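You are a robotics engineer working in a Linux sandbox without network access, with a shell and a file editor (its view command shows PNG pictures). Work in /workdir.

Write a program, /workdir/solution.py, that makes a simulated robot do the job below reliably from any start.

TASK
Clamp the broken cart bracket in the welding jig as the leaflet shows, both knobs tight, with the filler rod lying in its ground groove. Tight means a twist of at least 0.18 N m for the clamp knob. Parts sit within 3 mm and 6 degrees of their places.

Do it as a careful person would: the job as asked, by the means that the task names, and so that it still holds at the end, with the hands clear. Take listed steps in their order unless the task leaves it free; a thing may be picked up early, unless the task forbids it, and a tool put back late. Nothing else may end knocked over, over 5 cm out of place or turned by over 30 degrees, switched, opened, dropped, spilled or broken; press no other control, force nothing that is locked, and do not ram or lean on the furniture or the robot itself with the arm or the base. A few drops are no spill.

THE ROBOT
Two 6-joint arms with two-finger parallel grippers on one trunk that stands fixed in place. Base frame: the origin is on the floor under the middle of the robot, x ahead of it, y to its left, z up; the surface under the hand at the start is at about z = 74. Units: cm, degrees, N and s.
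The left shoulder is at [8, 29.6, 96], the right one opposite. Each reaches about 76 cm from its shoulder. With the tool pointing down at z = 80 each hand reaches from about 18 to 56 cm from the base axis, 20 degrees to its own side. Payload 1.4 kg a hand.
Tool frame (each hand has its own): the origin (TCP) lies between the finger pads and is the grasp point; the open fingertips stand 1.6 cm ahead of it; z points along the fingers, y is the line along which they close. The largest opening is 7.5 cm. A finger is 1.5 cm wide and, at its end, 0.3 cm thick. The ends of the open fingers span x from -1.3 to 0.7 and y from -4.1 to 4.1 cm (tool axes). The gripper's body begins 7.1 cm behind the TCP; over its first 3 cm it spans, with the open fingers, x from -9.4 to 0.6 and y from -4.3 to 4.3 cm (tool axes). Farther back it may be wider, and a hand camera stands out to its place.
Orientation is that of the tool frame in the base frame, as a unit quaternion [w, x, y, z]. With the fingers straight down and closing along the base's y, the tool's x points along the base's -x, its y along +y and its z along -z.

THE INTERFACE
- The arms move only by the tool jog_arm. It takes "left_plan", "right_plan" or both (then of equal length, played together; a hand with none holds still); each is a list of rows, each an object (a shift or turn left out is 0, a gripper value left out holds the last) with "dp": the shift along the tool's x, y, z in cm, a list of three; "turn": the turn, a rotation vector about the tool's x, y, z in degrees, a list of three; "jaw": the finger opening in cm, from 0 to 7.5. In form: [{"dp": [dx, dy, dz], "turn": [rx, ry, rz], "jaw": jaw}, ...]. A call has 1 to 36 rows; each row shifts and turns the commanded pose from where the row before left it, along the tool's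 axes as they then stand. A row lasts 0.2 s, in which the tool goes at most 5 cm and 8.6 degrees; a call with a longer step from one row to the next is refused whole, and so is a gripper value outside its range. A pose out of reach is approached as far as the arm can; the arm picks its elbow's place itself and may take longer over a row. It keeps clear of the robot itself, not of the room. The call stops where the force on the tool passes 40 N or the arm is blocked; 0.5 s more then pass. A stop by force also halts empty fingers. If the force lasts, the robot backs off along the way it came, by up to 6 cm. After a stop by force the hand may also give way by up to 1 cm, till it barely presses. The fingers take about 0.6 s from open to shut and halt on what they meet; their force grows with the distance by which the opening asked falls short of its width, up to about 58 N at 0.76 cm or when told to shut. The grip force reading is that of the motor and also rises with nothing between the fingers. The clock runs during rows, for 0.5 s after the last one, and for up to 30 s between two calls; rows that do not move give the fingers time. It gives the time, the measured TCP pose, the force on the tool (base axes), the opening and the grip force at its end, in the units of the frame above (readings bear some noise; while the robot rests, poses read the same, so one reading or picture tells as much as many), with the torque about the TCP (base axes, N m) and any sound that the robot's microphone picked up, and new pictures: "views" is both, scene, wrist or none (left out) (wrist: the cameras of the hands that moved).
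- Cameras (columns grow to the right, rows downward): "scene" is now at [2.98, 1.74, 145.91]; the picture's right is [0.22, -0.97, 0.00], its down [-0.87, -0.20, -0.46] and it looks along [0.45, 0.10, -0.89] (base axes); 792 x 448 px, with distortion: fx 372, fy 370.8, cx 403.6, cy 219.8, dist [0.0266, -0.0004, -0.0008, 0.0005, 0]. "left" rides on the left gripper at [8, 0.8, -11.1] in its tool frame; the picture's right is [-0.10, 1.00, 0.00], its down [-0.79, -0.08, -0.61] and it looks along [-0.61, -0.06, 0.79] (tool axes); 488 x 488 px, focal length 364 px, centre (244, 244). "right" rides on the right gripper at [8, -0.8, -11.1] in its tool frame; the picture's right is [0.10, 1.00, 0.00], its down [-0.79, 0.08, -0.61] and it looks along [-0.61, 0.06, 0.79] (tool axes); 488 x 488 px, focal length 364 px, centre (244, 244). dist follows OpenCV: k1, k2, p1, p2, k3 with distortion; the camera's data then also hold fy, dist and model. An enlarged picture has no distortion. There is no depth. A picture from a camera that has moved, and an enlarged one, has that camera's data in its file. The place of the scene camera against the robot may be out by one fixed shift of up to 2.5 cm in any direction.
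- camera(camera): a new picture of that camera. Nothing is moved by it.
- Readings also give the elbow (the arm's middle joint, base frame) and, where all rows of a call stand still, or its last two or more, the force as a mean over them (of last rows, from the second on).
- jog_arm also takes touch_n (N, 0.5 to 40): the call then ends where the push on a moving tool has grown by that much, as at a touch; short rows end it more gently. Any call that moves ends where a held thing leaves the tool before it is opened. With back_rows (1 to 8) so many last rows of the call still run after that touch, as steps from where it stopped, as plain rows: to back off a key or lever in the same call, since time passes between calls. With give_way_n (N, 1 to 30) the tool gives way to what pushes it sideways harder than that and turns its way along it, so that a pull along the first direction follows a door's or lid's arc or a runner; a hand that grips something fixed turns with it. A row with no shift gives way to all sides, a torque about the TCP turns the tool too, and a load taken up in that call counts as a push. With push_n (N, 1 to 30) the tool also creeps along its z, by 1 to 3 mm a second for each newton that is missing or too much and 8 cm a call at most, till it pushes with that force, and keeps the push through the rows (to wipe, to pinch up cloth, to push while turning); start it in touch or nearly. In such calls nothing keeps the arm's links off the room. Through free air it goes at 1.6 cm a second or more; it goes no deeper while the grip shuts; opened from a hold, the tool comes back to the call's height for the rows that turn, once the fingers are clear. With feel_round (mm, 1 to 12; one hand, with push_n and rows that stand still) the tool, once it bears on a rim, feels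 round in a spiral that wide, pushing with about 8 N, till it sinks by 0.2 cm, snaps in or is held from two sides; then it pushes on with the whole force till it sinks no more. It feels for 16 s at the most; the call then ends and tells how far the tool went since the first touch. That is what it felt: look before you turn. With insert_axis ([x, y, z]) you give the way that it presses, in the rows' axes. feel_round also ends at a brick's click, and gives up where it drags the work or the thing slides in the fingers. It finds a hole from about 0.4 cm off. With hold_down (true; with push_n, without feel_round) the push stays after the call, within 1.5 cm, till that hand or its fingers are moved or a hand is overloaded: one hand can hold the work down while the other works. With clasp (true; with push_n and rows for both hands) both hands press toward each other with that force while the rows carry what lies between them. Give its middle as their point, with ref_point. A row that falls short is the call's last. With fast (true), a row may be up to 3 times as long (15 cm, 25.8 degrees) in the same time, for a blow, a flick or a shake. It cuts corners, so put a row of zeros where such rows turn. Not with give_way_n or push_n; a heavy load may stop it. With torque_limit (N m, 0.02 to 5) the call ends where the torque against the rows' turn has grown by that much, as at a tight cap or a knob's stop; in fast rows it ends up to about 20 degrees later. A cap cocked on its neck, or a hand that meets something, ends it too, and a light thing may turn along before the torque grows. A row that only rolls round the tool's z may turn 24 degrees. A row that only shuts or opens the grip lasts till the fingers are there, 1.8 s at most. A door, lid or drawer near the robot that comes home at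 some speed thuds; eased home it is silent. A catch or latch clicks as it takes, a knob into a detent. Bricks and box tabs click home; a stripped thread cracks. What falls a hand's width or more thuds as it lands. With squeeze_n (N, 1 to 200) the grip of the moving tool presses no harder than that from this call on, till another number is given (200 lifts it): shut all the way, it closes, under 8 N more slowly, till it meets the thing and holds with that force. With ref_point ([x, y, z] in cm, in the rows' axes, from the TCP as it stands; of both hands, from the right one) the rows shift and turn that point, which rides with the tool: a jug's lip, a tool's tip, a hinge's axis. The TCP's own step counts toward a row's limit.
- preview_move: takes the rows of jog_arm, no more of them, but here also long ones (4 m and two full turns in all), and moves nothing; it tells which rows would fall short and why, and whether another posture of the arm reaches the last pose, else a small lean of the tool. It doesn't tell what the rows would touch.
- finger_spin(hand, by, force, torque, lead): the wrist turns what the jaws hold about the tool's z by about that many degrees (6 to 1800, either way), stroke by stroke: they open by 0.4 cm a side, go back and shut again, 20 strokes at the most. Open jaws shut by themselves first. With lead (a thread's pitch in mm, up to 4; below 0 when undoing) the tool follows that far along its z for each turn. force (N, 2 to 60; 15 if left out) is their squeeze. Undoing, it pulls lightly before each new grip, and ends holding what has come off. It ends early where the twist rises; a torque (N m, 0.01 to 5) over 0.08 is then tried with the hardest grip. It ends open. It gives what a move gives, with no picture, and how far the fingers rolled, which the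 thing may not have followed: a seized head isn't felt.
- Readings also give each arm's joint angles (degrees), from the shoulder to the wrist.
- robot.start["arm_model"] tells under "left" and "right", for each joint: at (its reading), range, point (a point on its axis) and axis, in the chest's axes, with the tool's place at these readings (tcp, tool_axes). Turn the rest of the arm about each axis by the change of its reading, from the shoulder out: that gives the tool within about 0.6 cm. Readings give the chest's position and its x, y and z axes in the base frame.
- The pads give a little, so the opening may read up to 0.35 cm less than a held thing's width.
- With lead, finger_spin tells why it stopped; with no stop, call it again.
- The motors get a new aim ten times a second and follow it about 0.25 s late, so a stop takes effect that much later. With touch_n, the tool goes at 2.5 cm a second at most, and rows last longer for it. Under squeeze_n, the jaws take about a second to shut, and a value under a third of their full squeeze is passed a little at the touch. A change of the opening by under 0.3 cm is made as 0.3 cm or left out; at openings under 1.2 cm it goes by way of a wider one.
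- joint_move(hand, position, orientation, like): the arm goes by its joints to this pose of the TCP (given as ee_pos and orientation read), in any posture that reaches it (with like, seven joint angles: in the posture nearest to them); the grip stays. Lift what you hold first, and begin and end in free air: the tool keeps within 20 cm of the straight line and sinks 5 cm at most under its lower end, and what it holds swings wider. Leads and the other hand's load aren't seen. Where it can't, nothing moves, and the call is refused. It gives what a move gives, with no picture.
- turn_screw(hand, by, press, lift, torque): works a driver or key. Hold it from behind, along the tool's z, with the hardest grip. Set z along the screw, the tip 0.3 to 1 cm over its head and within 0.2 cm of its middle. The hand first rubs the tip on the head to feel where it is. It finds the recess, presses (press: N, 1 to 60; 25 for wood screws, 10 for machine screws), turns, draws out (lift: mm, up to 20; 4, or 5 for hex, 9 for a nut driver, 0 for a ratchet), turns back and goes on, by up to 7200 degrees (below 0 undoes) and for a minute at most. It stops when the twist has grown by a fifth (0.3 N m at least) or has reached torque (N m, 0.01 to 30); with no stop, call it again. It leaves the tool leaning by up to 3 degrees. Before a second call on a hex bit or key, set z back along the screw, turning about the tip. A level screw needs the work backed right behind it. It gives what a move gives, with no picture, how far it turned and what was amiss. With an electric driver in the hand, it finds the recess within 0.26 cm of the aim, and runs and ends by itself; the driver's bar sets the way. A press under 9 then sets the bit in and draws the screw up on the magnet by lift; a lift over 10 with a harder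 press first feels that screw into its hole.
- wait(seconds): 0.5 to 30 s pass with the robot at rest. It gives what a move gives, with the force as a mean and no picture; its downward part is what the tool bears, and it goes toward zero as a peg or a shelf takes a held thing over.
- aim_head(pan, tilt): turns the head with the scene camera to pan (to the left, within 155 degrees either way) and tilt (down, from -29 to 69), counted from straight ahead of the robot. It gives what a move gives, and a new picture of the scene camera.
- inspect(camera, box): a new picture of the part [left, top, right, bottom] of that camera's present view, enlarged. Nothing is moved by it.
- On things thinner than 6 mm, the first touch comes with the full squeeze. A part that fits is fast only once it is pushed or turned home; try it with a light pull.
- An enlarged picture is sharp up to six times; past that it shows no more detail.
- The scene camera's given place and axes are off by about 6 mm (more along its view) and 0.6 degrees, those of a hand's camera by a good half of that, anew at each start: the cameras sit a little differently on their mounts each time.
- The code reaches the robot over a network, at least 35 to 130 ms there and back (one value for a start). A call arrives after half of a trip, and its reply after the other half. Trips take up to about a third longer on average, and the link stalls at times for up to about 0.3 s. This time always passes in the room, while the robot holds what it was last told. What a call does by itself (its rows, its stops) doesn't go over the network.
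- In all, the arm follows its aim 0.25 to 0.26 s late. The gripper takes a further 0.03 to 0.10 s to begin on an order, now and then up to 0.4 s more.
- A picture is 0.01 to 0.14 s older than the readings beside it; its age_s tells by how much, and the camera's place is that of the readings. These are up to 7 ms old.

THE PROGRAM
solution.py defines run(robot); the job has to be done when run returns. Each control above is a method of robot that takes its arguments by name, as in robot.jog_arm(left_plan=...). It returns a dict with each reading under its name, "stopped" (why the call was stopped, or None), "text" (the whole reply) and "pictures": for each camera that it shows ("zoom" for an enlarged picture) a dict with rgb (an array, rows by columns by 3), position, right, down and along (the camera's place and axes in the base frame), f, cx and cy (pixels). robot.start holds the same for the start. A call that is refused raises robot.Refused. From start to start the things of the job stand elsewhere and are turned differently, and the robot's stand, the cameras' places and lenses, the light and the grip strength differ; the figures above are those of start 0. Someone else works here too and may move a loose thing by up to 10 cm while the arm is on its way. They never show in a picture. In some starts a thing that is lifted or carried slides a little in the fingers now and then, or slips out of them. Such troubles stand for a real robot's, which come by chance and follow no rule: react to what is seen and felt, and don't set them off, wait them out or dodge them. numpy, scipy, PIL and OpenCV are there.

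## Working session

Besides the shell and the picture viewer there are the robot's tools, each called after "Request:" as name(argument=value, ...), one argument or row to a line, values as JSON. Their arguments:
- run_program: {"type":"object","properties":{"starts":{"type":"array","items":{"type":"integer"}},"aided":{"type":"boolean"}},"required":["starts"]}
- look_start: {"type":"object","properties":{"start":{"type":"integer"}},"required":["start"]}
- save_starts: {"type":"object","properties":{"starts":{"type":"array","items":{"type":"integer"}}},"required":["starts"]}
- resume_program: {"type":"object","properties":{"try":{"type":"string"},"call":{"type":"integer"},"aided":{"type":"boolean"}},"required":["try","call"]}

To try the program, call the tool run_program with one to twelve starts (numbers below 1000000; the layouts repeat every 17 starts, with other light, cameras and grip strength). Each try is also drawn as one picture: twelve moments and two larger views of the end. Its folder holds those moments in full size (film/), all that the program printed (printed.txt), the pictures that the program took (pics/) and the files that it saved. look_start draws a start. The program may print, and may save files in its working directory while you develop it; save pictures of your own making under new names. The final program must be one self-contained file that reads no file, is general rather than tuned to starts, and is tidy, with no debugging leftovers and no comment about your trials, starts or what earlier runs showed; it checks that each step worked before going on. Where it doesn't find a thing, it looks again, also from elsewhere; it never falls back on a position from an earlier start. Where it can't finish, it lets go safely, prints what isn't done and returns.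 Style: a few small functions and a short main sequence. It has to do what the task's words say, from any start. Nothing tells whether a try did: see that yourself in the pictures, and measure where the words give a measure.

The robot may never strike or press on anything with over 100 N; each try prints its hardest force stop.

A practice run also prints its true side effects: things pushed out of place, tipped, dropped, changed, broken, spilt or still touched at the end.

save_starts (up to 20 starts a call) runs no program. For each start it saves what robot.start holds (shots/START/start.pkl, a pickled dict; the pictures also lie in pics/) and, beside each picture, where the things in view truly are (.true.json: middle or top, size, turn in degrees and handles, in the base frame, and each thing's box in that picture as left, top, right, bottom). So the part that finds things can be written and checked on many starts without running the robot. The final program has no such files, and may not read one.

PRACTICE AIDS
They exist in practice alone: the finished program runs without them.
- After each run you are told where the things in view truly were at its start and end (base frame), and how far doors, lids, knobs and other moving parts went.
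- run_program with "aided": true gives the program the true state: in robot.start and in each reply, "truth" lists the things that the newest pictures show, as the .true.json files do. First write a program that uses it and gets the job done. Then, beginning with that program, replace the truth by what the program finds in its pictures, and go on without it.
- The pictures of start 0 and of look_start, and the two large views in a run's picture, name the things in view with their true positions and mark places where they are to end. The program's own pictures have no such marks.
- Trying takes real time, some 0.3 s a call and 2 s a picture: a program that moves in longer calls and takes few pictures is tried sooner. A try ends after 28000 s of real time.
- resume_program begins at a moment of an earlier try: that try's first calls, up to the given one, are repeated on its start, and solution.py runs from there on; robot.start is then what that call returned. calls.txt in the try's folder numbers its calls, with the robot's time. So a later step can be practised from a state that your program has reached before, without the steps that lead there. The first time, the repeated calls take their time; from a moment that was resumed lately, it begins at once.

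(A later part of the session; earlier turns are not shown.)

```bash
cd /workdir && cat src/d_vision.py src/e_survey.py
```

```text
# ---------------------------------------------------------------- pictures

BORDER = 150


class View:
    """A picture, the pose of its camera, and the shape of what is known to stand in the way."""

    def __init__(self, picture, camera=None):
        self.image = cv2.GaussianBlur(picture["rgb"].astype(np.float32), (0, 0), 0.7)
        self.gain = 150 / max(float(np.percentile(self.image, 95)), 30)
        self.image *= self.gain
        self.size = np.array(self.image.shape[1::-1])
        self.focal, self.centre = picture["f"], np.array([picture["cx"], picture["cy"]]) - 0.5
        self.camera = camera_pose(picture) if camera is None else camera
        self.screen = Shape()
        self.maps = []

    def pixels(self, points):
        ahead = apply(inv(self.camera), points)
        return self.centre + self.focal * ahead[..., :2] / np.maximum(ahead[..., 2:], 1e-3)

    def ground(self, pixel, z):
        """The point at height z that a pixel shows."""
        ray = self.camera[:3, :3] @ np.r_[(pixel - self.centre) / self.focal, 1]
        return self.camera[:3, 3] + ray * (z - self.camera[2, 3]) / ray[2]

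    def colours(self, pixels):
        pixels = pixels.astype(np.float32)
        return cv2.remap(self.image, pixels[..., 0], pixels[..., 1], cv2.INTER_LINEAR, borderMode=cv2.BORDER_REPLICATE)

    def inside(self, pixels, border=3):
        return ((pixels > border) & (pixels < self.size - 1 - border)).all(-1)

    def scale(self, point):
        """Pixels to the cm at this point."""
        return self.focal / norm(point - self.camera[:3, 3])

    def visible(self, shape, others=Shape()):
        """The rows of the shape's edges that show in the picture."""
        edges, eye = shape.edges, self.camera[:3, 3]
        sight = eye - edges[:, :3]
        first, second = (sight * edges[:, 6:9]).sum(1) > 0, (sight * edges[:, 9:12]).sum(1) > 0
        edges = edges[((first ^ second) | (first & (edges[:, 12] > 0))) & self.inside(self.pixels(edges[:, :3]))]
        for screen, margin in ((shape, -0.03), (others, -0.03), (self.screen, 0.1)):
            edges = edges[~screen.hides(edges[:, :3], eye, margin)]
        return edges

    def trace(self, edges, T=np.eye(4)):
        """The places, pixels, picture normals and weights of edge rows at pose T."""
        points = apply(T, edges[:, :3])
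        pixels = self.pixels(points)
        along = 100 * (self.pixels(points + 0.01 * edges[:, 3:6] @ T[:3, :3].T) - pixels)
        return points, pixels, unit(along) @ [[0, 1], [-1, 0]], np.minimum(norm(along) * edges[:, 13] / 3, 1)

    def find_edges(self, pixels, normals, reach):
        """How many pixels along each normal the picture's edge lies, and how clear it is (0 to 1)."""
        steps = np.arange(-int(reach) - 3, int(reach) + 4)
        lines = pixels[:, None] + steps[:, None] * normals[:, None]
        sideways = (normals @ [[0, -1], [1, 0]])[:, None]
        profile = sum(self.colours(lines + s * sideways) for s in (-1.5, 0, 1.5)) / 3
        slope = norm(profile[:, 2:] - profile[:, :-2]) / np.sqrt(3)
        before, here, after = slope[:, :-2], slope[:, 1:-1], slope[:, 2:]
        peaks = np.where((here >= before) & (here > after), here, 0)
        best = np.arange(len(pixels)), (peaks * np.exp(-1.4 * (steps[2:-2] / reach) ** 2)).argmax(1)
        between = (after - before)[best] / np.maximum(2 * (2 * here - before - after)[best], 1e-3)
        return steps[2:-2][best[1]] + np.clip(between, -0.5, 0.5), peaks[best] ** 2 / (peaks[best] ** 2 + 64)

    def edge_maps(self):
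        """How much each pixel looks like an edge, for eight directions, with a border around the picture."""
        if not self.maps:
            image = cv2.GaussianBlur(self.image, (0, 0), 0.8)
            dx, dy = cv2.Sobel(image, -1, 1, 0) / 4, cv2.Sobel(image, -1, 0, 1) / 4
            slopes = [norm(dx * c + dy * s) for c, s in circle(1, angles=np.arange(8) * 22.5).astype(np.float32)]
            clear = [np.maximum(slopes[k] - slopes[k - 4], 0) ** 2 for k in range(8)]
            self.maps = [np.pad(cv2.GaussianBlur(m / (m + 150), (0, 0), 1.5), BORDER, constant_values=0.1) for m in clear]
        return self.maps

    def best_shift(self, edges, reach):
        """The shift in pixels that lays the most of these edge rows on edges of the picture, and its score."""
        _, pixels, normals, weights = self.trace(edges[::1 + len(edges) // 250])
        maps, reach = self.edge_maps(), min(reach, BORDER)
        directions = np.round(np.arctan2(normals[:, 1], normals[:, 0]) * 8 / np.pi).astype(int) % 8
        corners, total = pixels.round().astype(int) + BORDER - reach, np.zeros((2 * reach + 1,) * 2, np.float32)
        for (u, v), direction, weight in zip(corners.tolist(), directions.tolist(), weights.tolist()):
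            total += weight * maps[direction][v:v + 2 * reach + 1, u:u + 2 * reach + 1]
        _, score, _, place = cv2.minMaxLoc(total)
        return np.array(place) - reach, score / (weights.sum() + 1)


def camera_pose(picture):
    axes = np.array([picture["right"], picture["down"], picture["along"]]).T
    return pose(picture["position"], Rotation.from_matrix(axes).as_matrix())


def fit(shape, expected, views, covariance, reach=0.4, others=Shape(), start=None):
    """Lay the shape's edges on those of the pictures, near a pose that is known with that covariance.

    Gives the pose, the share of the edges that agree, and the information that the pictures hold.
    """
    T, prior = expected if start is None else start, np.linalg.inv(covariance)
    for step, narrowing in enumerate((1, 1, 0.7, 0.5, 0.35, 0.25, 0.15, 0.1, 0.1)):
        if step in (0, 3):
            seen = [Shape(view.visible(shape.at(T), others)).at(inv(T)).edges for view in views]
        information, pull, agreeing, total = np.zeros((6, 6)), prior @ motion_between(T, expected), 0, 5
        for view, edges in zip(views, seen):
            if len(edges):
                points, pixels, normals, weights = view.trace(edges, T)
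                span = max(2.5, reach * narrowing * view.scale(points.mean(0)))
                offsets, clear = view.find_edges(pixels, normals, span)
                rates = 100 * ((view.pixels(points[:, None] + 0.01 * np.eye(3)) - pixels[:, None]) * normals[:, None]).sum(2)
                slopes = np.c_[np.radians(np.cross(points - T[:3, 3], rates)), rates]
                trust = weights * clear / (1 + (2 * offsets / span) ** 2) ** 2
                information += slopes.T @ (slopes * trust[:, None])
                pull += slopes.T @ (trust * offsets)
                agreeing, total = agreeing + weights @ (clear * (abs(offsets) < 1.5)), total + weights.sum()
        T = moved(T, np.linalg.solve(information + prior, pull))
    return T, agreeing / total, information


def sweep(shape, expected, view, covariance, distance, turns=(0,), others=Shape()):
    """Like fit, for a shape that may be that far off across the picture, and turned in it."""
    place, sight = expected[:3, 3], unit(expected[:3, 3] - view.camera[:3, 3])
    depth, results = apply(inv(view.camera), place)[2], []
    for turn in turns:
        T = moved(expected, np.r_[turn * sight, 0, 0, 0])
        edges = view.visible(shape.at(T), others)
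        if len(edges):
            shift, _ = view.best_shift(edges, int(distance * view.scale(place)))
            T = pose(view.camera[:3, :2] @ shift * depth / view.focal) @ T
        results.append(fit(shape, expected, [view], covariance, 0.3 + distance / 10, others, T))
    return max(results, key=lambda result: result[1])


def search(shape, period, view, place, reach, others=Shape()):
    """The likeliest poses, at any heading, of a shape that lies within reach of a place on the table."""
    middle, scale = shape.middle(), view.scale(np.r_[place, TABLE])
    step = np.degrees(5 / (scale * norm(shape.corners() - middle)[..., None].max()))
    pixel = view.pixels(np.r_[place, TABLE])
    found = []
    for yaw in np.linspace(0, period, int(period / step) + 1, endpoint=False):
        def showing_at(pixel):
            return flat(*view.ground(pixel, TABLE + middle[2]), yaw) @ pose(-middle)

        edges = view.visible(shape.at(showing_at(pixel)))
        if len(edges) > 10:
            shift, score = view.best_shift(edges, int(reach * scale))
            found.append((score, showing_at(pixel + shift)))
    return sorted(found, key=lambda item: -item[0])


def enlarge(robot, camera, whole, point, width):
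    """A new picture of what lies within this width around a point, out of a camera's whole view."""
    size = whole.size * np.clip(width * whole.scale(point) / whole.size[1], 1 / 6, 1)
    corner = np.clip(whole.pixels(point) - size / 2, 0, whole.size - size)
    box = [int(round(n)) for n in (*corner, *(corner + size))]
    return robot.inspect(camera=camera, box=box)["pictures"]["zoom"]
# ---------------------------------------------------------------- the table as the head sees it

CELL = 0.25
CORNER = np.array([0.0, -66.0])
CELLS = np.stack(np.mgrid[CORNER[0]:92:CELL, CORNER[1]:66:CELL], -1)
TINTS = {"wood": (0, 0), "red": (0.62, -0.2), "copper": (0.32, -0.28), "blue": (-0.57, 0.68),
         "grey": (-0.16, 0.31), "green": (-0.85, -0.3)}
ON_TABLE = spread([0.01, 0.01, 4], [0.5, 0.5, 0.02])


def cells_under(points):
    mask = np.zeros(CELLS.shape[:2], np.uint8)
    hull = cv2.convexHull(((points[:, 1::-1] - CORNER[::-1]) * 16 / CELL).round().astype(np.int32))
    return cv2.fillConvexPoly(mask, hull, 1, shift=4) > 0


def grown(mask, distance):
    return cv2.distanceTransform((~mask).astype(np.uint8), cv2.DIST_L2, 3) * CELL <= distance


class Overview:
    """Pictures of the whole table, and the colour of each of its cells."""

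    def __init__(self, views):
        self.views, self.eye = views, views[0].camera[:3, 3]
        points = np.dstack([CELLS, np.full(CELLS.shape[:2], TABLE)])
        rgb = np.zeros(points.shape, np.float32)
        for view in views:
            pixels = view.pixels(points)
            rgb = np.where(view.inside(pixels, 1)[..., None], view.colours(pixels) / view.gain, rgb)
        logs = np.log(cv2.GaussianBlur(rgb, (0, 0), 0.6) + 4)
        tint = logs[..., ::2] - logs[..., 1:2]
        middle = (abs(CELLS - (44, 0)) < (14, 40)).all(-1)
        tint -= np.median(tint[middle], 0)
        nearest = norm(tint[..., None, :] - np.array(list(TINTS.values()))).argmin(-1)
        self.masks = {name: nearest == k for k, name in enumerate(TINTS)}
        plain = ((norm(cv2.GaussianBlur(tint, (0, 0), 1)) < 0.13)
                 & (ndimage.gaussian_gradient_magnitude(logs[..., 1], 2) < 0.035))
        patches, _ = ndimage.label(~grown(~plain, 0.3))
        bright = logs[..., 1] > np.median(logs[middle, 1]) - 0.25
        table = np.bincount(patches[bright], minlength=patches.max() + 1) * CELL ** 2 > 60
        self.bare = grown(table[patches] & (patches > 0), 0.8)

    def covered_by(self, shape):
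        """The cells that the shape hides from the head."""
        def cast(points):
            return self.eye + (points - self.eye) * (TABLE - self.eye[2]) / (points[:, 2:] - self.eye[2])

        return np.any([cells_under(cast(corners)) for corners, _ in shape.solids], axis=0)

    def view_of(self, point):
        return min(self.views, key=lambda view: abs(view.pixels(point) / view.size - 0.5).max())

    def spots(self, mask, size):
        """The middles of the patches of a mask that are about this wide."""
        def share(cells, width):
            return cv2.GaussianBlur(cells.astype(np.float32), (0, 0), width / CELL, borderType=cv2.BORDER_REPLICATE)

        density = share(mask, size / 2) - share(mask, 2 * size)
        peaks = (density == ndimage.maximum_filter(density, int(2 * size / CELL))) & (density > 0.1)
        return CELLS[peaks & (share(self.bare, 2 * size) > 0.35)]

    def find(self, kind, taken):
        """The pose of a thing of this kind that lies on the table outside the taken cells, or None."""
        shape, colour = SHAPES[kind], ~self.bare if kind in HOLDERS else self.masks[COLOUR.get(kind, "grey")]
        best = (0.55, None)
        for spot in self.spots(colour & ~grown(taken, 0.4), 2):
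            view = self.view_of(np.r_[spot, TABLE])
            for _, T in search(shape, PERIOD.get(kind, 360), view, spot, 3.2)[:2]:
                T, score, _ = fit(shape, T, self.views, ON_TABLE)
                cells = self.covered_by(shape.at(T))
                if score > best[0] and taken[cells].mean() < 0.3 and colour[cells].mean() > 0.4:
                    best = (score, T)
        DBG('   found', kind, best[0], None if best[1] is None else (best[1][:2, 3], round(heading(best[1]))))
        return best[1]

    def clutter(self, known):
        """A safe height for every cell, for what stands there besides the known things."""
        unknown = ~self.bare & ~grown(known, 1.3)
        unknown = grown(~grown(~unknown, 0.6), 0.8)
        wide = grown(~grown(~unknown, 7), 10) & unknown
        heights = TABLE + np.where(wide, 40.0, np.where(unknown, 6.0, 0.0))
        front = (self.bare[:, abs(CELLS[0, :, 1]) < 30].mean(1) > 0.3).argmax() + int(1.5 / CELL)
        heights[:front] = TABLE + 40 * wide[front + int(4 / CELL)] * (abs(CELLS[0, :, 1]) > 40)
        return heights
```

```bash
cd /workdir && cat src/f_arm.py src/g_bench.py
```

```text
# ---------------------------------------------------------------- the arms

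UPPER_ARM, FOREARM = 26.4, 25.22
ERROR_SPREAD = np.r_[1.5, 1.2, 1.2, 4, 1.5, 1.5, 0.15, 0.25, 0.3, 0.3, 0.5, 0.5, 0.1, 2, 2, 1, 0.1, 0.1, 0.1]


def posture(side, T):
    """For tool poses: the joints' places and axes, and how many cm (or 5 degrees) are left to a limit."""
    x, z = T[..., :3, 0], T[..., :3, 2]
    base = np.broadcast_to([6.0, 30.0 * side, 96.0], x.shape)
    hand = T[..., :3, 3] - 16.63 * z - 4.4 * x
    out = unit((hand - base) * [1, 1, 0])
    across = np.cross(UP, out)
    link = unit(z - across * (z * across).sum(-1, keepdims=True))
    swivel = np.cross(across, link)
    shoulder, wrist = base + 2 * out, hand - 7.4 * link
    span, line = norm(wrist - shoulder)[..., None], unit(wrist - shoulder)
    along = np.minimum((UPPER_ARM ** 2 - FOREARM ** 2 + span ** 2) / (2 * span), UPPER_ARM)
    elbow = shoulder + along * line + np.sqrt(np.maximum(UPPER_ARM ** 2 - along ** 2, 0)) * np.cross(line, across)

    def angle(a, b, axis):
        return np.degrees(np.arctan2((np.cross(a, b) * axis).sum(-1), (a * b).sum(-1)))

    spare = np.min([UPPER_ARM + FOREARM - span[..., 0],
                    (88 - abs(angle(wrist - elbow, link, across) - 13.76)) / 5,
                    (88 - abs(angle(link, z, swivel))) / 5,
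                    (118 - abs(angle(swivel, x, z))) / 5], axis=0)
    places = np.stack([base, shoulder, elbow, wrist, hand, hand], -2)
    return places, np.stack([0 * x + UP, across, across, across, swivel, z], -2), spare


class Arm:
    """One arm. Its readings are off by errors that it learns from pictures; `pose` is the corrected one."""

    def __init__(self, robot, name):
        self.robot, self.name, self.side = robot, name, SIDE[name]
        self.base = np.array([6.0, 30.0 * self.side, 96.0])
        self.mount = camera_pose({"position": [8.05, 0.78 * self.side, -11.05],
                                  "right": [-0.0975 * self.side, 0.9952, 0],
                                  "down": [-0.787, -0.0771 * self.side, -0.612],
                                  "along": [-0.609, -0.0597 * self.side, 0.7908]})
        self.lens = robot.camera(camera=name)["pictures"][name]
        self.errors, self.sightings = np.zeros(len(ERROR_SPREAD)), []
        self.note(robot.start)
        self.aim = self.read

    def note(self, reply):
        w, x, y, z = reply[self.name + "_orientation"]
        self.read = pose(reply[self.name + "_ee_pos"], Rotation.from_quat([x, y, z, w]).as_matrix())
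        self.opening = reply[self.name + "_width"]
        self.force = np.array(reply[self.name + "_wrist_force"])
        self.moment = np.array(reply[self.name + "_moment"])
        return reply

    @property
    def pose(self):
        return self.truly(self.read)[0]

    def truly(self, read, point=np.zeros(3)):
        """The true pose for a read one, and how a point that rides with the tool moves with each error.

        The errors are an offset of each joint, the sag of the middle joints, a motion of the base
        and a shift of the tool.
        """
        offsets, sag, base, shift = np.split(self.errors, [6, 10, 16])
        places, axes, _ = posture(self.side, read)
        loads = (np.cross(apply(read, np.array([-3.0, 0, -9])) - places, -UP) * axes).sum(1)[1:5] / 10
        error = pose(places[0] + base[3:], rot(base[:3])) @ pose(-places[0])
        for place, axis, turn in zip(places, axes, offsets + np.r_[0, sag * loads, 0]):
            error = error @ pose(place, rot(turn * axis)) @ pose(-place)
        places, axes = np.vstack([places, places[[0, 0, 0]]]), np.vstack([axes, np.eye(3)])
        turns = np.c_[axes, np.radians(np.cross(axes, point - places))]
        shifts = np.c_[np.zeros((6, 3)), np.vstack([np.eye(3), read[:3, :3].T])]
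        return error @ read @ pose(shift), np.vstack([turns[:6], turns[1:5] * loads[:, None], turns[6:], shifts]).T

    def reading_for(self, target):
        read = target
        for _ in range(3):
            read = read @ inv(self.truly(read)[0]) @ target
        return read

    def spare(self, targets):
        """About how much reach is left at each of these true poses."""
        reads = np.array(targets)
        for _ in range(2):
            places, axes, _ = posture(self.side, reads)
            reads = pose(-self.errors[13:16]) @ np.array(targets)
            for k in range(6):
                R = Rotation.from_rotvec(-self.errors[k] * axes[:, k], degrees=True).as_matrix()
                reads[:, :3, 3] -= places[:, k]
                reads[:, :3] = R @ reads[:, :3]
                reads[:, :3, 3] += places[:, k]
        return posture(self.side, reads)[2]

    def learn(self, seen, known, information):
        """Take into account that a thing at a known pose showed at another."""
        weight = np.linalg.inv(np.linalg.inv(information / 10 + 0.01 * np.eye(6)) + spread(0.15, 0.08))
        self.sightings.append((self.read, inv(self.pose) @ seen, known, weight))
        for _ in range(3 if len(self.sightings) < 6 else 1):
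            curvature, pull = np.diag(ERROR_SPREAD ** -2), -self.errors / ERROR_SPREAD ** 2
            for read, relative, known, weight in self.sightings:
                true, slopes = self.truly(read, known[:3, 3])
                curvature = curvature + slopes.T @ weight @ slopes
                pull = pull + slopes.T @ weight @ motion_between(true @ relative, known)
            self.errors = self.errors + np.linalg.solve(curvature, pull)

    def look(self, point=None, width=None):
        """A picture from the hand: the whole of it, or a part this wide around a point."""
        camera = self.pose @ self.mount
        if point is None:
            picture = self.robot.camera(camera=self.name)["pictures"][self.name]
        else:
            picture = enlarge(self.robot, self.name, View(self.lens, camera), point, width)
        view = View(picture, camera)
        view.screen = (fingers(self.opening) + PALM).at(self.pose)
        return view

    def reaches(self, aims):
        """Whether the arm can go through these read poses."""
        rows = rows_through([self.read, *aims[:-1:1 + len(aims) // 30], aims[-1]])
        return "short" not in self.robot.preview_move(**{self.name + "_plan": rows})["text"]

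    def follow(self, aims, rest=1, jaw=None, **options):
        """Lead the arm's aim through these read poses, a row each, and let it rest for some rows."""
        aims = [self.aim, *aims] + [(aims or [self.aim])[-1]] * rest
        rows = rows_through(aims)
        if jaw is not None:
            rows[0]["jaw"] = float(np.clip(jaw, 0, 7.5))
        for first in range(0, len(rows), 36):
            reply = self.note(self.robot.jog_arm(**{self.name + "_plan": rows[first:first + 36]}, **options))
            if reply["stopped"] or "out of reach" in reply["text"]:
                DBG('   short', [l for l in reply["text"].split(chr(10)) if 'row' in l], motion_between(self.read, aims[-1]))
                self.aim = self.read
                return False
        self.aim = aims[-1]
        return True

    def way(self, targets, pace=1.0):
        """The aims that lead through these true poses; where they are out of reach, they bend toward the shoulder."""
        ends = [self.read] + [self.reading_for(T) for T in targets]
        aims = [aim for A, B in zip(ends, ends[1:]) for aim in path_between(A, B, pace)]
        for aim in aims[:-1]:
            inward = 0.2 * unit((self.base - aim[:3, 3]) * [1, 1, 0])
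            while posture(self.side, aim)[2] < min(0.6, posture(self.side, pose(inward) @ aim)[2]):
                aim[:3, 3] += inward
        return aims

    def move(self, *targets, pace=1.0, **options):
        self.aim = self.read
        return self.follow(self.way(targets, pace), **options)

    def nudge(self, target, origin=None, pace=0.3, **options):
        """Move the aim by as much as lies between two true poses; the first is the hand's if left out."""
        start = self.read if origin is None else self.reading_for(origin)
        end = moved(self.aim, motion_between(start, self.reading_for(target)))
        return self.follow(path_between(self.aim, end, pace), **options)

    def grip(self, opening, **options):
        self.follow([], jaw=opening, **options)


def rows_through(poses):
    steps = [inv(A) @ B for A, B in zip(poses, poses[1:])]
    return [{"dp": step[:3, 3].tolist(), "turn": rotvec(step[:3, :3]).tolist()} for step in steps]


def path_between(A, B, pace=1.0):
    """Tool poses from A to B that keep a held thing level, a row apart."""
    a, b = tool_numbers(A), tool_numbers(B)
    count = int(max(norm((b - a)[:3]) / 3.2, norm((b - a)[3:]) / 5.5) / pace) + 1
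    shares = np.linspace(0, 1, count + 1)[1:]
    shares -= np.sin(2 * np.pi * shares) / 20
    return [tool(n[:3], *n[3:]) for n in a + shares[:, None] * (b - a)]
# ---------------------------------------------------------------- the bench

class Thing:
    """A part or a holder. Its pose is None while it is lost; `seat` is the holder and the slot that it is in."""

    def __init__(self, kind, seat=None):
        self.kind, self.shape, self.seat = kind, SHAPES[kind], seat
        self.pose, self.placed = None, False


class Bench:
    """The robot and what it knows of the jig, the parts and the table."""

    def __init__(self, robot):
        self.robot = robot
        self.arms = [Arm(robot, name) for name in SIDE]
        self.jig, self.head, self.head_error = None, None, np.eye(4)
        self.bare, self.clutter = None, None
        self.things = [Thing(kind) for kind in ("block", "heel", "strap", "strap", "round", "square", "knob", "knob")]
        for kind, (content, slots) in HOLDERS.items():
            holder = Thing(kind)
            self.things += [holder] + [Thing(content, (holder, slot)) for slot in slots]

    def other(self, arm):
        return self.arms[arm is self.arms[0]]

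    def park(self, arm):
        arm.move(tool((22, 32 * arm.side, 107), -25 * arm.side, 36), rest=4)

    def look(self, point, width):
        """A picture from the head of what lies within this width around a point."""
        picture = enlarge(self.robot, "scene", self.head, np.asarray(point, float), width)
        return View(picture, self.head_error @ camera_pose(picture))

    def overview(self):
        corners = self.head.pixels(np.array([[x, y, TABLE] for x in (16, 84) for y in (-56, 56)]))
        low, high = np.maximum(corners.min(0), 0), np.minimum(corners.max(0), self.head.size)
        views = []
        for tile in itertools.product((0, 0.47), repeat=2):
            corner = low + tile * (high - low)
            box = [int(n) for n in (*corner, *(corner + 0.53 * (high - low)))]
            picture = self.robot.inspect(camera="scene", box=box)["pictures"]["zoom"]
            views.append(View(picture, self.head_error @ camera_pose(picture)))
        return Overview(views)

    def find_jig(self):
        """Find the jig, and put the head camera's pose right by it."""
        for pan, tilt in ((0, 58), (8, 54), (-8, 62)):
            self.head = View(self.robot.aim_head(pan=pan, tilt=tilt)["pictures"]["scene"])
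            overview, shape = self.overview(), SHAPES["jig"]
            guesses = [T for spot in overview.spots(overview.masks["grey"], 8)
                       for _, T in search(shape, 360, self.head, spot, 6)[:2]]
            fits = [fit(shape, T, overview.views, spread([0.5, 0.5, 4], [1, 1, 1.5]), 0.8) for T in guesses]
            seen, score, _ = max(fits, key=lambda result: result[1], default=(None, 0, None))
            if score > 0.55:
                seen, _, _ = fit(shape, seen, [self.look(seen[:3, 3] + 2 * UP, 19)], spread(0.5, 1))
                self.jig = flat(*seen[:2, 3], TABLE, heading(seen))
                self.head_error = self.jig @ inv(seen)
                self.head.camera = self.head_error @ self.head.camera
                return
        raise Trouble("the jig was not found")

    def survey(self):
        """Find the loose things, where they were or else anywhere on the table, and what else stands there."""
        overview = self.overview()
        taken = overview.covered_by(self.fixture().at(self.jig))
        loose = [thing for thing in self.things if not thing.placed and not thing.seat]
        for thing in loose:
            if thing.pose is not None:
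                T, score, _ = fit(thing.shape, thing.pose, overview.views, ON_TABLE)
                thing.pose = T if score > 0.55 else None
        for thing in sorted(loose, key=lambda thing: thing.pose is None):
            if thing.pose is None:
                thing.pose = overview.find(thing.kind, taken)
            for content in self.contents(thing):
                content.pose = None if thing.pose is None else thing.pose @ content.seat[1]
            if thing.pose is not None:
                taken |= overview.covered_by(self.filled(thing).at(thing.pose))
        self.bare, self.clutter = overview.bare, overview.clutter(taken)

    def contents(self, holder):
        return [thing for thing in self.things if thing.seat and thing.seat[0] is holder]

    def filled(self, holder):
        return sum((thing.shape.at(thing.seat[1]) for thing in self.contents(holder)), holder.shape)

    def heights(self, without=None):
        """How high everything but this thing stands in each cell."""
        heights = self.clutter.copy()
        shapes = [t.shape.at(t.pose) for t in self.things if t is not without and t.pose is not None]
        for corners, _ in sum(shapes, SHAPES["jig"].at(self.jig)).solids:
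            cells = cells_under(corners)
            heights[cells] = np.maximum(heights[cells], corners[:, 2].max())
        return heights

    def fixture(self, without=None):
        """The jig with the parts that are in it, in its own frame."""
        return sum((t.shape.at(inv(self.jig) @ t.pose) for t in self.things if t.placed and t is not without),
                   SHAPES["jig"])


def calibrate_camera(arm):
    """Find where the hand's camera sits from the fingers in its pictures."""
    covariance = spread(0.25, 0.35)
    for opening in (6.5, 4, 1.5):
        arm.grip(opening)
        view = arm.look()
        view.screen, view.size[1] = Shape(), 320
        seen, score, information = sweep(fingers(arm.opening), arm.pose, view, covariance, 0.8)
        DBG('mount', arm.name, opening, arm.opening, score, (inv(seen) @ view.camera)[:3, 3], view=view, shapes=[fingers(arm.opening).at(seen)])
        if score > 0.3:
            arm.mount = inv(seen) @ view.camera
            covariance = np.linalg.inv(np.linalg.inv(covariance) + information / 10)


def sight_jig(bench, arm, view, distance, turns=(0,)):
    seen, score, information = sweep(bench.fixture(), bench.jig, view, spread(3, 3), distance, turns)
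    DBG('jig', arm.name, score, motion_between(bench.jig, seen), view=view, shapes=[bench.fixture().at(seen)])
    if score > 0.4:
        arm.learn(seen, bench.jig, information)
    return score > 0.4


def calibrate(bench, arm):
    """Learn the arm's errors by looking at the jig from several sides."""
    middle = bench.jig[:3, 3] + 3 * UP
    sight_jig(bench, arm, arm.look(middle, 55), 10, (-6, -3, 0, 3, 6))
    for k, (yaw, tilt, distance) in enumerate(((35, 20, 36), (5, 20, 28), (80, 20, 26), (30, 35, 25))):
        T = tool((0, 0, 0), -yaw * arm.side, tilt)
        arm.move(pose(middle - apply(T @ arm.mount, distance * unit(np.array([0, -0.25, 1])))) @ T, rest=8)
        if k == 0:
            calibrate_camera(arm)
            arm.grip(7.5)
        sight_jig(bench, arm, arm.look(), 4, (-3, 0, 3))
```

```bash
cd /workdir && cat src/h_plan.py src/i_handle.py src/j_knob.py
```

```text
# ---------------------------------------------------------------- planning

TALL = TABLE + 20
TILTS = np.arange(-30, 56, 5)


def surface(shape, spacing):
    """Points all over the solids of a shape."""
    points = np.vstack([a + share * (corners - a) for corners, _ in shape.solids
                        for a in corners for share in np.linspace(0, 0.5, 7)])
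    points = np.vstack([shape.corners(), points])
    return points[np.unique((points / spacing).round(), axis=0, return_index=True)[1]]


def widened(heights, distance):
    size = 2 * round(distance / CELL) + 1
    return cv2.dilate(heights, cv2.getStructuringElement(cv2.MORPH_ELLIPSE, (size, size)))


def sample(heights, poses, points):
    """For each pose and each of its points: the point's height, and the height of what stands there."""
    places = np.einsum("nij,kj->nki", poses[:, :3, :3], points) + poses[:, None, :3, 3]
    cells = np.clip(((places[..., :2] - CORNER) / CELL).round().astype(int), 0, np.array(heights.shape) - 1)
    return places[..., 2], heights[cells[..., 0], cells[..., 1]]


def room(heights, poses, points):
    return np.subtract(*sample(heights, poses, points)).min(1)


BODY = surface(PALM + CAMERA_BOX, 3)
TIPS = {s: surface(finger, 0.7) for s, finger in FINGERS.items()}


def finger_points(opening):
    return np.vstack([points + (0, s * opening / 2, 0) for s, points in TIPS.items()])


def grasp_at(point, yaw, tilt):
    """The tool pose that pinches over a point, with the fingertips down to its height."""
    T = tool((0, 0, 0), yaw, tilt)
    pinch, lowest = apply(T, np.array([-0.15, 0, 1.1])), apply(T, FINGERS[1].corners())[:, 2].min()
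    return pose(np.subtract(point, (*pinch[:2], lowest))) @ T


class Planner:
    """Chooses the hand and the grasp for a thing, from what the arms reach and what stands in the way."""

    def __init__(self, bench, thing):
        self.bench, self.thing = bench, thing
        rows = [(grasp_at(point, yaw, tilt), width, cost + ((tilt - 18) / 30) ** 2)
                for point, yaws, width, cost in GRIPS[thing.kind] for yaw in yaws for tilt in TILTS]
        self.grasps, self.widths, self.base_costs = (np.array(column) for column in zip(*rows))
        self.heights = {distance: widened(bench.heights(thing), distance) for distance in (0.25, 0.75, 1.5)}

    def costs(self, T, rise, ask=True):
        """What each arm and grasp costs with the thing at T, and up to this much higher."""
        tools = T @ self.grasps
        spare = np.array([np.minimum(arm.spare(tools), arm.spare(raised(tools, rise))) for arm in self.bench.arms])
        costs = np.where(spare > 0.3, 4 * np.exp(-np.abs(spare) / 1.5), np.inf)
        for width in set(self.widths):
            rows = np.flatnonzero((self.widths == width) & np.isfinite(costs).any(0))
            tips = finger_points(width + 0.5)
            for points, distance, need, cost in ((tips, 0.25, -0.05, np.inf), (tips, 0.75, -0.05, 0.7),
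                                                 (BODY, 0.75, 0.4, np.inf), (BODY, 1.5, 1.5, 1)):
                costs[:, rows] += np.where(room(self.heights[distance], tools[rows], points) < need, cost, 0)
        near_trunk = (BODY @ tools[:, 0, :3].T).min(0) + tools[:, 0, 3] < 22
        for side, k in np.argwhere(np.isfinite(costs) & near_trunk):
            arm = self.bench.arms[side]
            if not (ask and arm.reaches([pose((-0.8, 0, z)) @ arm.reading_for(tools[k]) for z in (9, 4, -0.3)])):
                costs[side, k] = np.inf
        return costs

    def move(self, starts, ends):
        """The cheapest way between two tables of costs: its cost, arm, grasp and width."""
        costs = starts + ends + self.base_costs
        side, k = np.unravel_index(costs.argmin(), costs.shape)
        return costs[side, k], self.bench.arms[side], self.grasps[k], self.widths[k]

    def spots(self):
        """Poses on free parts of the table where the thing could be put down."""
        middle = self.thing.shape.middle() * (1, 1, 0)
        radius = norm(self.thing.shape.corners()[:, :2] - middle[:2]).max()
        own = cells_under(apply(self.thing.pose, self.thing.shape.corners()))
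        free = (self.heights[0.25] < TABLE + 0.1) & (self.bench.bare | grown(own, 2.5))
        distance = cv2.distanceTransform(free.astype(np.uint8), cv2.DIST_L2, 3) * CELL
        good = (distance > radius + 1) & (abs(CELLS - (42, 0)) < (20, 36)).all(-1)
        places = CELLS[good][np.argsort(-distance[good])]
        places = places[np.unique(places // 8, axis=0, return_index=True)[1]]
        return [flat(*place, TABLE, yaw) @ pose(-middle) for place in places
                for yaw in range(0, PERIOD.get(self.thing.kind, 360), 30)]

    def plan(self, goals, rise):
        """The next move toward one of the goals: its cost with what follows, arm, grasp, width and end."""
        here = self.costs(self.thing.pose, 3)
        there = [self.costs(goal, rise) for goal in goals]
        plans = [(*self.move(here, costs), goal) for goal, costs in zip(goals, there)]
        if min(plan[0] for plan in plans) > 4 and not self.thing.seat:
            for spot in self.spots():
                between = self.costs(spot, 3, ask=False)
                cost, *how = self.move(here, between)
                plans.append((cost + 2 + self.move(between, np.min(there, axis=0))[0], *how, spot))
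        return min(plans, key=lambda plan: plan[0])


def goal_poses(bench, kind, goal):
    """The poses of a part that fill its place, from where the fingers let go of it."""
    T = bench.jig @ raised(goal, {"block": 0.35, "rod": 0.45}.get(kind, 0))
    return [T @ flat(yaw=yaw) for yaw in range(0, 360, 15 if kind in ("pin", "knob") else PERIOD.get(kind, 360))]


def travel(bench, arm, target, load=None, **options):
    """Go up, across and down to a tool pose, around what is too tall to pass over. A load is a thing and its hold."""
    def between(T, near, far):
        out = (T[:3, 3] - arm.base) * (1, 1, 0)
        return pose(unit(out) * np.clip(norm(out), near, far) - out) @ T

    points = np.vstack([BODY, finger_points(7.5), *([apply(load[1], surface(load[0].shape, 1))] if load else [])])
    heights = widened(bench.heights(load[0] if load else None), 2.5)
    routes = []
    for limits in ((), (30, 54), (34, 47), (36, 40)):
        ends = [arm.pose, *(between(T, *limits) for T in (arm.pose, target) if limits), target]
        path = np.array([T for A, B in zip(ends, ends[1:]) for T in [A, *path_between(A, B, 0.5)]])
        own, under = sample(heights, path, points)
        cruise = (path[:, 2, 3] + np.where(under < TALL, under + 3 - own, -20).max(1)).max()
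        hits = ((under >= TALL) & (under > own)).any(1).sum()
        routes.append((hits, [raised(T, max(0, cruise - T[2, 3])) for T in ends] + [target]))
    for hits, ends in sorted(routes, key=lambda route: route[0]):
        DBG('   travel', arm.name, tool_numbers(target), 'hits', hits, len(ends), 'cruise', ends[-2][2, 3])
        if arm.reaches(arm.way(ends)):
            if arm.move(*ends, **options):
                return
            break
    raise Trouble(f"the {arm.name} arm did not get to where it should")
# ---------------------------------------------------------------- picking up and putting in

def locate(bench, arm, thing, expected, distance):
    """Where a thing, or the holder that it is in, shows from the hand; None if it is not there."""
    slot, shape = (thing.seat[1], bench.filled(thing.seat[0])) if thing.seat else (np.eye(4), thing.shape)
    view = arm.look()
    turns = (-8, 0, 8) if distance > 1 else (0,)
    seen, score, _ = sweep(shape, expected @ inv(slot), view, spread([0.7, 0.7, 3], distance / 2), distance, turns)
    DBG('   locate', thing.kind, score, motion_between(expected, seen @ slot), view=view, shapes=[shape.at(seen)])
    if score < 0.4:
        return None
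    if thing.seat:
        seen, _, _ = fit(thing.shape, seen @ slot, [view], spread(1, 0.05), 0.2, thing.seat[0].shape.at(seen))
    return seen


def pick(bench, arm, thing, grasp, width):
    """Take a thing up. Gives its pose in the tool's frame."""
    above = thing.shape.corners()[:, 2].max() - apply(grasp, FINGERS[1].corners())[:, 2].min()
    travel(bench, arm, raised(thing.pose @ grasp, above + 3), jaw=width + 1.8, rest=8)
    seen = thing.pose
    for distance, height in ((2.5, above + 0.7), (0.5, 0)):
        seen = locate(bench, arm, thing, seen, distance)
        if seen is None:
            raise Trouble(f"the {thing.kind} is not where it was")
        arm.nudge(raised(seen @ grasp, height))
    if norm(motion_between(arm.pose, seen @ grasp)[3:]) > 0.15:
        arm.nudge(seen @ grasp)
    hold = inv(arm.pose) @ seen
    arm.grip(0)
    DBG('   gripped', arm.opening, width, motion_between(inv(hold), inv(seen) @ arm.pose), arm.force)
    if abs(arm.opening - width + 0.1) > 0.45:
        arm.grip(width + 1.8)
        arm.nudge(raised(arm.pose, above + 3))
        raise Trouble(f"the fingers missed the {thing.kind}")
    thing.seat = None
    arm.nudge(raised(arm.pose, 3))
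    return hold


def on_jig(bench, view, distance):
    """Put a picture's camera pose right by the jig in it. Gives where the jig had seemed to be."""
    seen, score, information = sweep(bench.fixture(), bench.jig, view, spread(1.5, 1), distance)
    if score < 0.35:
        DBG('      NOT on jig', score, view=view, shapes=[bench.fixture().at(seen)])
        return None
    view.camera = bench.jig @ inv(seen) @ view.camera
    return seen, information


def sight_hand(bench, arm, held, distance=0.5):
    """The true pose of a hand over the jig, with this shape in it, and the picture that shows it."""
    view = arm.look()
    view.screen += held.at(arm.pose)
    on_jig(bench, view, distance)
    hand = view.camera @ inv(arm.mount)
    view.screen = (fingers(arm.opening) + PALM).at(hand)
    return hand, view


def measure(bench, arm, thing, hold):
    """Look at a held part over the jig from both hands. Gives the hand's true pose and the part's pose in it."""
    hand, own = sight_hand(bench, arm, thing.shape.at(hold), 1.5)
    far = bench.other(arm).look((hand @ hold)[:3, 3] / 2 + bench.jig[:3, 3] / 2, 20)
    far.screen = own.screen + CAMERA_BOX.at(hand) + thing.shape.at(hand @ hold)
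    views = [own, far] if on_jig(bench, far, 2.5) else [own]
    far.screen = own.screen + CAMERA_BOX.at(hand)
    fixture = bench.fixture().at(bench.jig)
    start, _, _ = sweep(thing.shape, hand @ hold, own, spread(3, 0.2), 0.8, others=fixture)
    seen, score, _ = fit(thing.shape, hand @ hold, views, spread(4, 0.4), 0.3, fixture, start)
    DBG('   measure', score, 'slid', motion_between(hand @ hold, seen), 'hand', motion_between(arm.pose, hand), views=views, shapes=[fixture, thing.shape.at(seen)])
    if score < 0.3:
        raise Trouble(f"the {thing.kind} is not seen in the hand")
    return hand, inv(hand) @ seen


def line_up(bench, arm, thing, hand, hold, target):
    """Bring a held part to a pose over the jig. Gives the hand's true pose."""
    lever = 0.5 * norm(thing.shape.corners()[:, :2]).max()
    for k in range(8):
        miss = motion_between(hand @ hold, target)
        miss[2] *= PERIOD.get(thing.kind, 360) > 90
        off = norm(miss[3:5]) + lever * np.radians(abs(miss[2]))
        DBG('      miss', miss, off)
        if off < 0.05 + 0.01 * k and abs(miss[5]) < 0.25 and norm(miss[:2]) < 0.8:
            break
        gain = 1 if norm(miss[3:]) > 0.5 else np.r_[0.7, 0.7, 0.8, 0.8, 0.8, 0.4]
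        arm.nudge(arm.pose @ inv(hand) @ moved(hand @ hold, gain * miss) @ inv(hold))
        hand, _ = sight_hand(bench, arm, thing.shape.at(hold))
    return hand


def sink(arm, depth):
    start = arm.pose
    arm.nudge(raised(start, -depth), start, pace=0.1)
    DBG('      sink', depth, motion_between(start, arm.pose), arm.force, arm.moment)


def enter(bench, arm, thing, hold, goal, entry, offset=(0, 0, 0)):
    """Start a held part into its place. Gives the hand's true pose and the part's pose in it."""
    def over(height):
        return raised(goal, TABLE + entry + height - goal[2, 3])

    travel(bench, arm, over(2.5) @ inv(hold), (thing, hold), rest=8)
    for attempt in range(3):
        hand, hold = measure(bench, arm, thing, hold)
        hand = line_up(bench, arm, thing, hand, hold, pose(offset) @ over(0.4))
        sink(arm, (hand @ hold)[2, 3] - over(-0.7)[2, 3])
        hand, _ = sight_hand(bench, arm, thing.shape.at(hold))
        DBG('      at', motion_between(over(0), hand @ hold))
        if (hand @ hold)[2, 3] < over(-0.3)[2, 3]:
            return hand, hold
        arm.nudge(raised(arm.pose, 2.5))
        offset = (0, 0, 0)
    raise Trouble(f"the {thing.kind} does not go in")


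def place(bench, arm, thing, hold, goal, entry, offset=(0, 0, 0)):
    hand, hold = enter(bench, arm, thing, hold, goal, entry, offset)
    depth, start = (hand @ hold)[2, 3] - goal[2, 3] + 0.1, arm.pose[2, 3]
    steps = int(depth / 0.8) + 1
    for k in range(steps):
        sink(arm, depth / steps)
        if arm.pose[2, 3] > start - (k + 1) * depth / steps + 0.6:
            break
    hand, _ = sight_hand(bench, arm, thing.shape.at(hold))
    DBG('      down', motion_between(goal, hand @ hold))
    arm.grip(arm.opening + 0.9)
    arm.nudge(raised(arm.pose, 7))
    thing.pose, thing.placed = goal, True


def put_down(bench, arm, thing, hold, spot):
    """Set a held thing on the table."""
    travel(bench, arm, raised(spot, 2) @ inv(hold), (thing, hold), rest=6)
    view = arm.look()
    seen, score, _ = sweep(thing.shape, arm.pose @ hold, view, spread(3, 0.15), 0.8)
    DBG('   put down', score, motion_between(arm.pose @ hold, seen), view=view, shapes=[thing.shape.at(seen)])
    hold = inv(arm.pose) @ seen if score > 0.4 else hold
    arm.nudge(raised(spot, 0.6) @ inv(hold))
    sink(arm, 0.9)
    arm.grip(arm.opening + 1.5)
    arm.nudge(raised(arm.pose, 6))
    thing.pose = spot
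# ---------------------------------------------------------------- the knobs

PITCH, STROKE = 0.125, 72


def swing(arm, seat, hold, angles, drop=0.0, step=7.0, **options):
    """Turn the hand about the axis of a knob from one angle to another, following its thread down."""
    shares = np.linspace(0, 1, int(abs(angles[1] - angles[0]) / step) + 2)
    poses = [seat @ flat(z=-drop * s, yaw=angles[0] + s * (angles[1] - angles[0])) @ inv(hold) for s in shares]
    return arm.follow([arm.aim] + [arm.reading_for(T) for T in poses[1:]], **options)


def sight_knob(bench, arm, knob):
    """Measure how far a knob is screwed on, and its heading. Gives the hand's true pose."""
    hand, own = sight_hand(bench, arm, knob.shape.at(inv(arm.pose) @ knob.pose))
    seen, score, _ = fit(knob.shape, knob.pose, [own], spread([0.3, 0.3, 8], [0.02, 0.02, 0.2]), 0.3, bench.fixture(knob).at(bench.jig))
    DBG('   knob', score, motion_between(knob.pose, seen), seen[2, 3] - TABLE, view=own, shapes=[knob.shape.at(seen)])
    knob.pose = flat(*knob.pose[:2, 3], seen[2, 3], heading(seen))
    return hand
```

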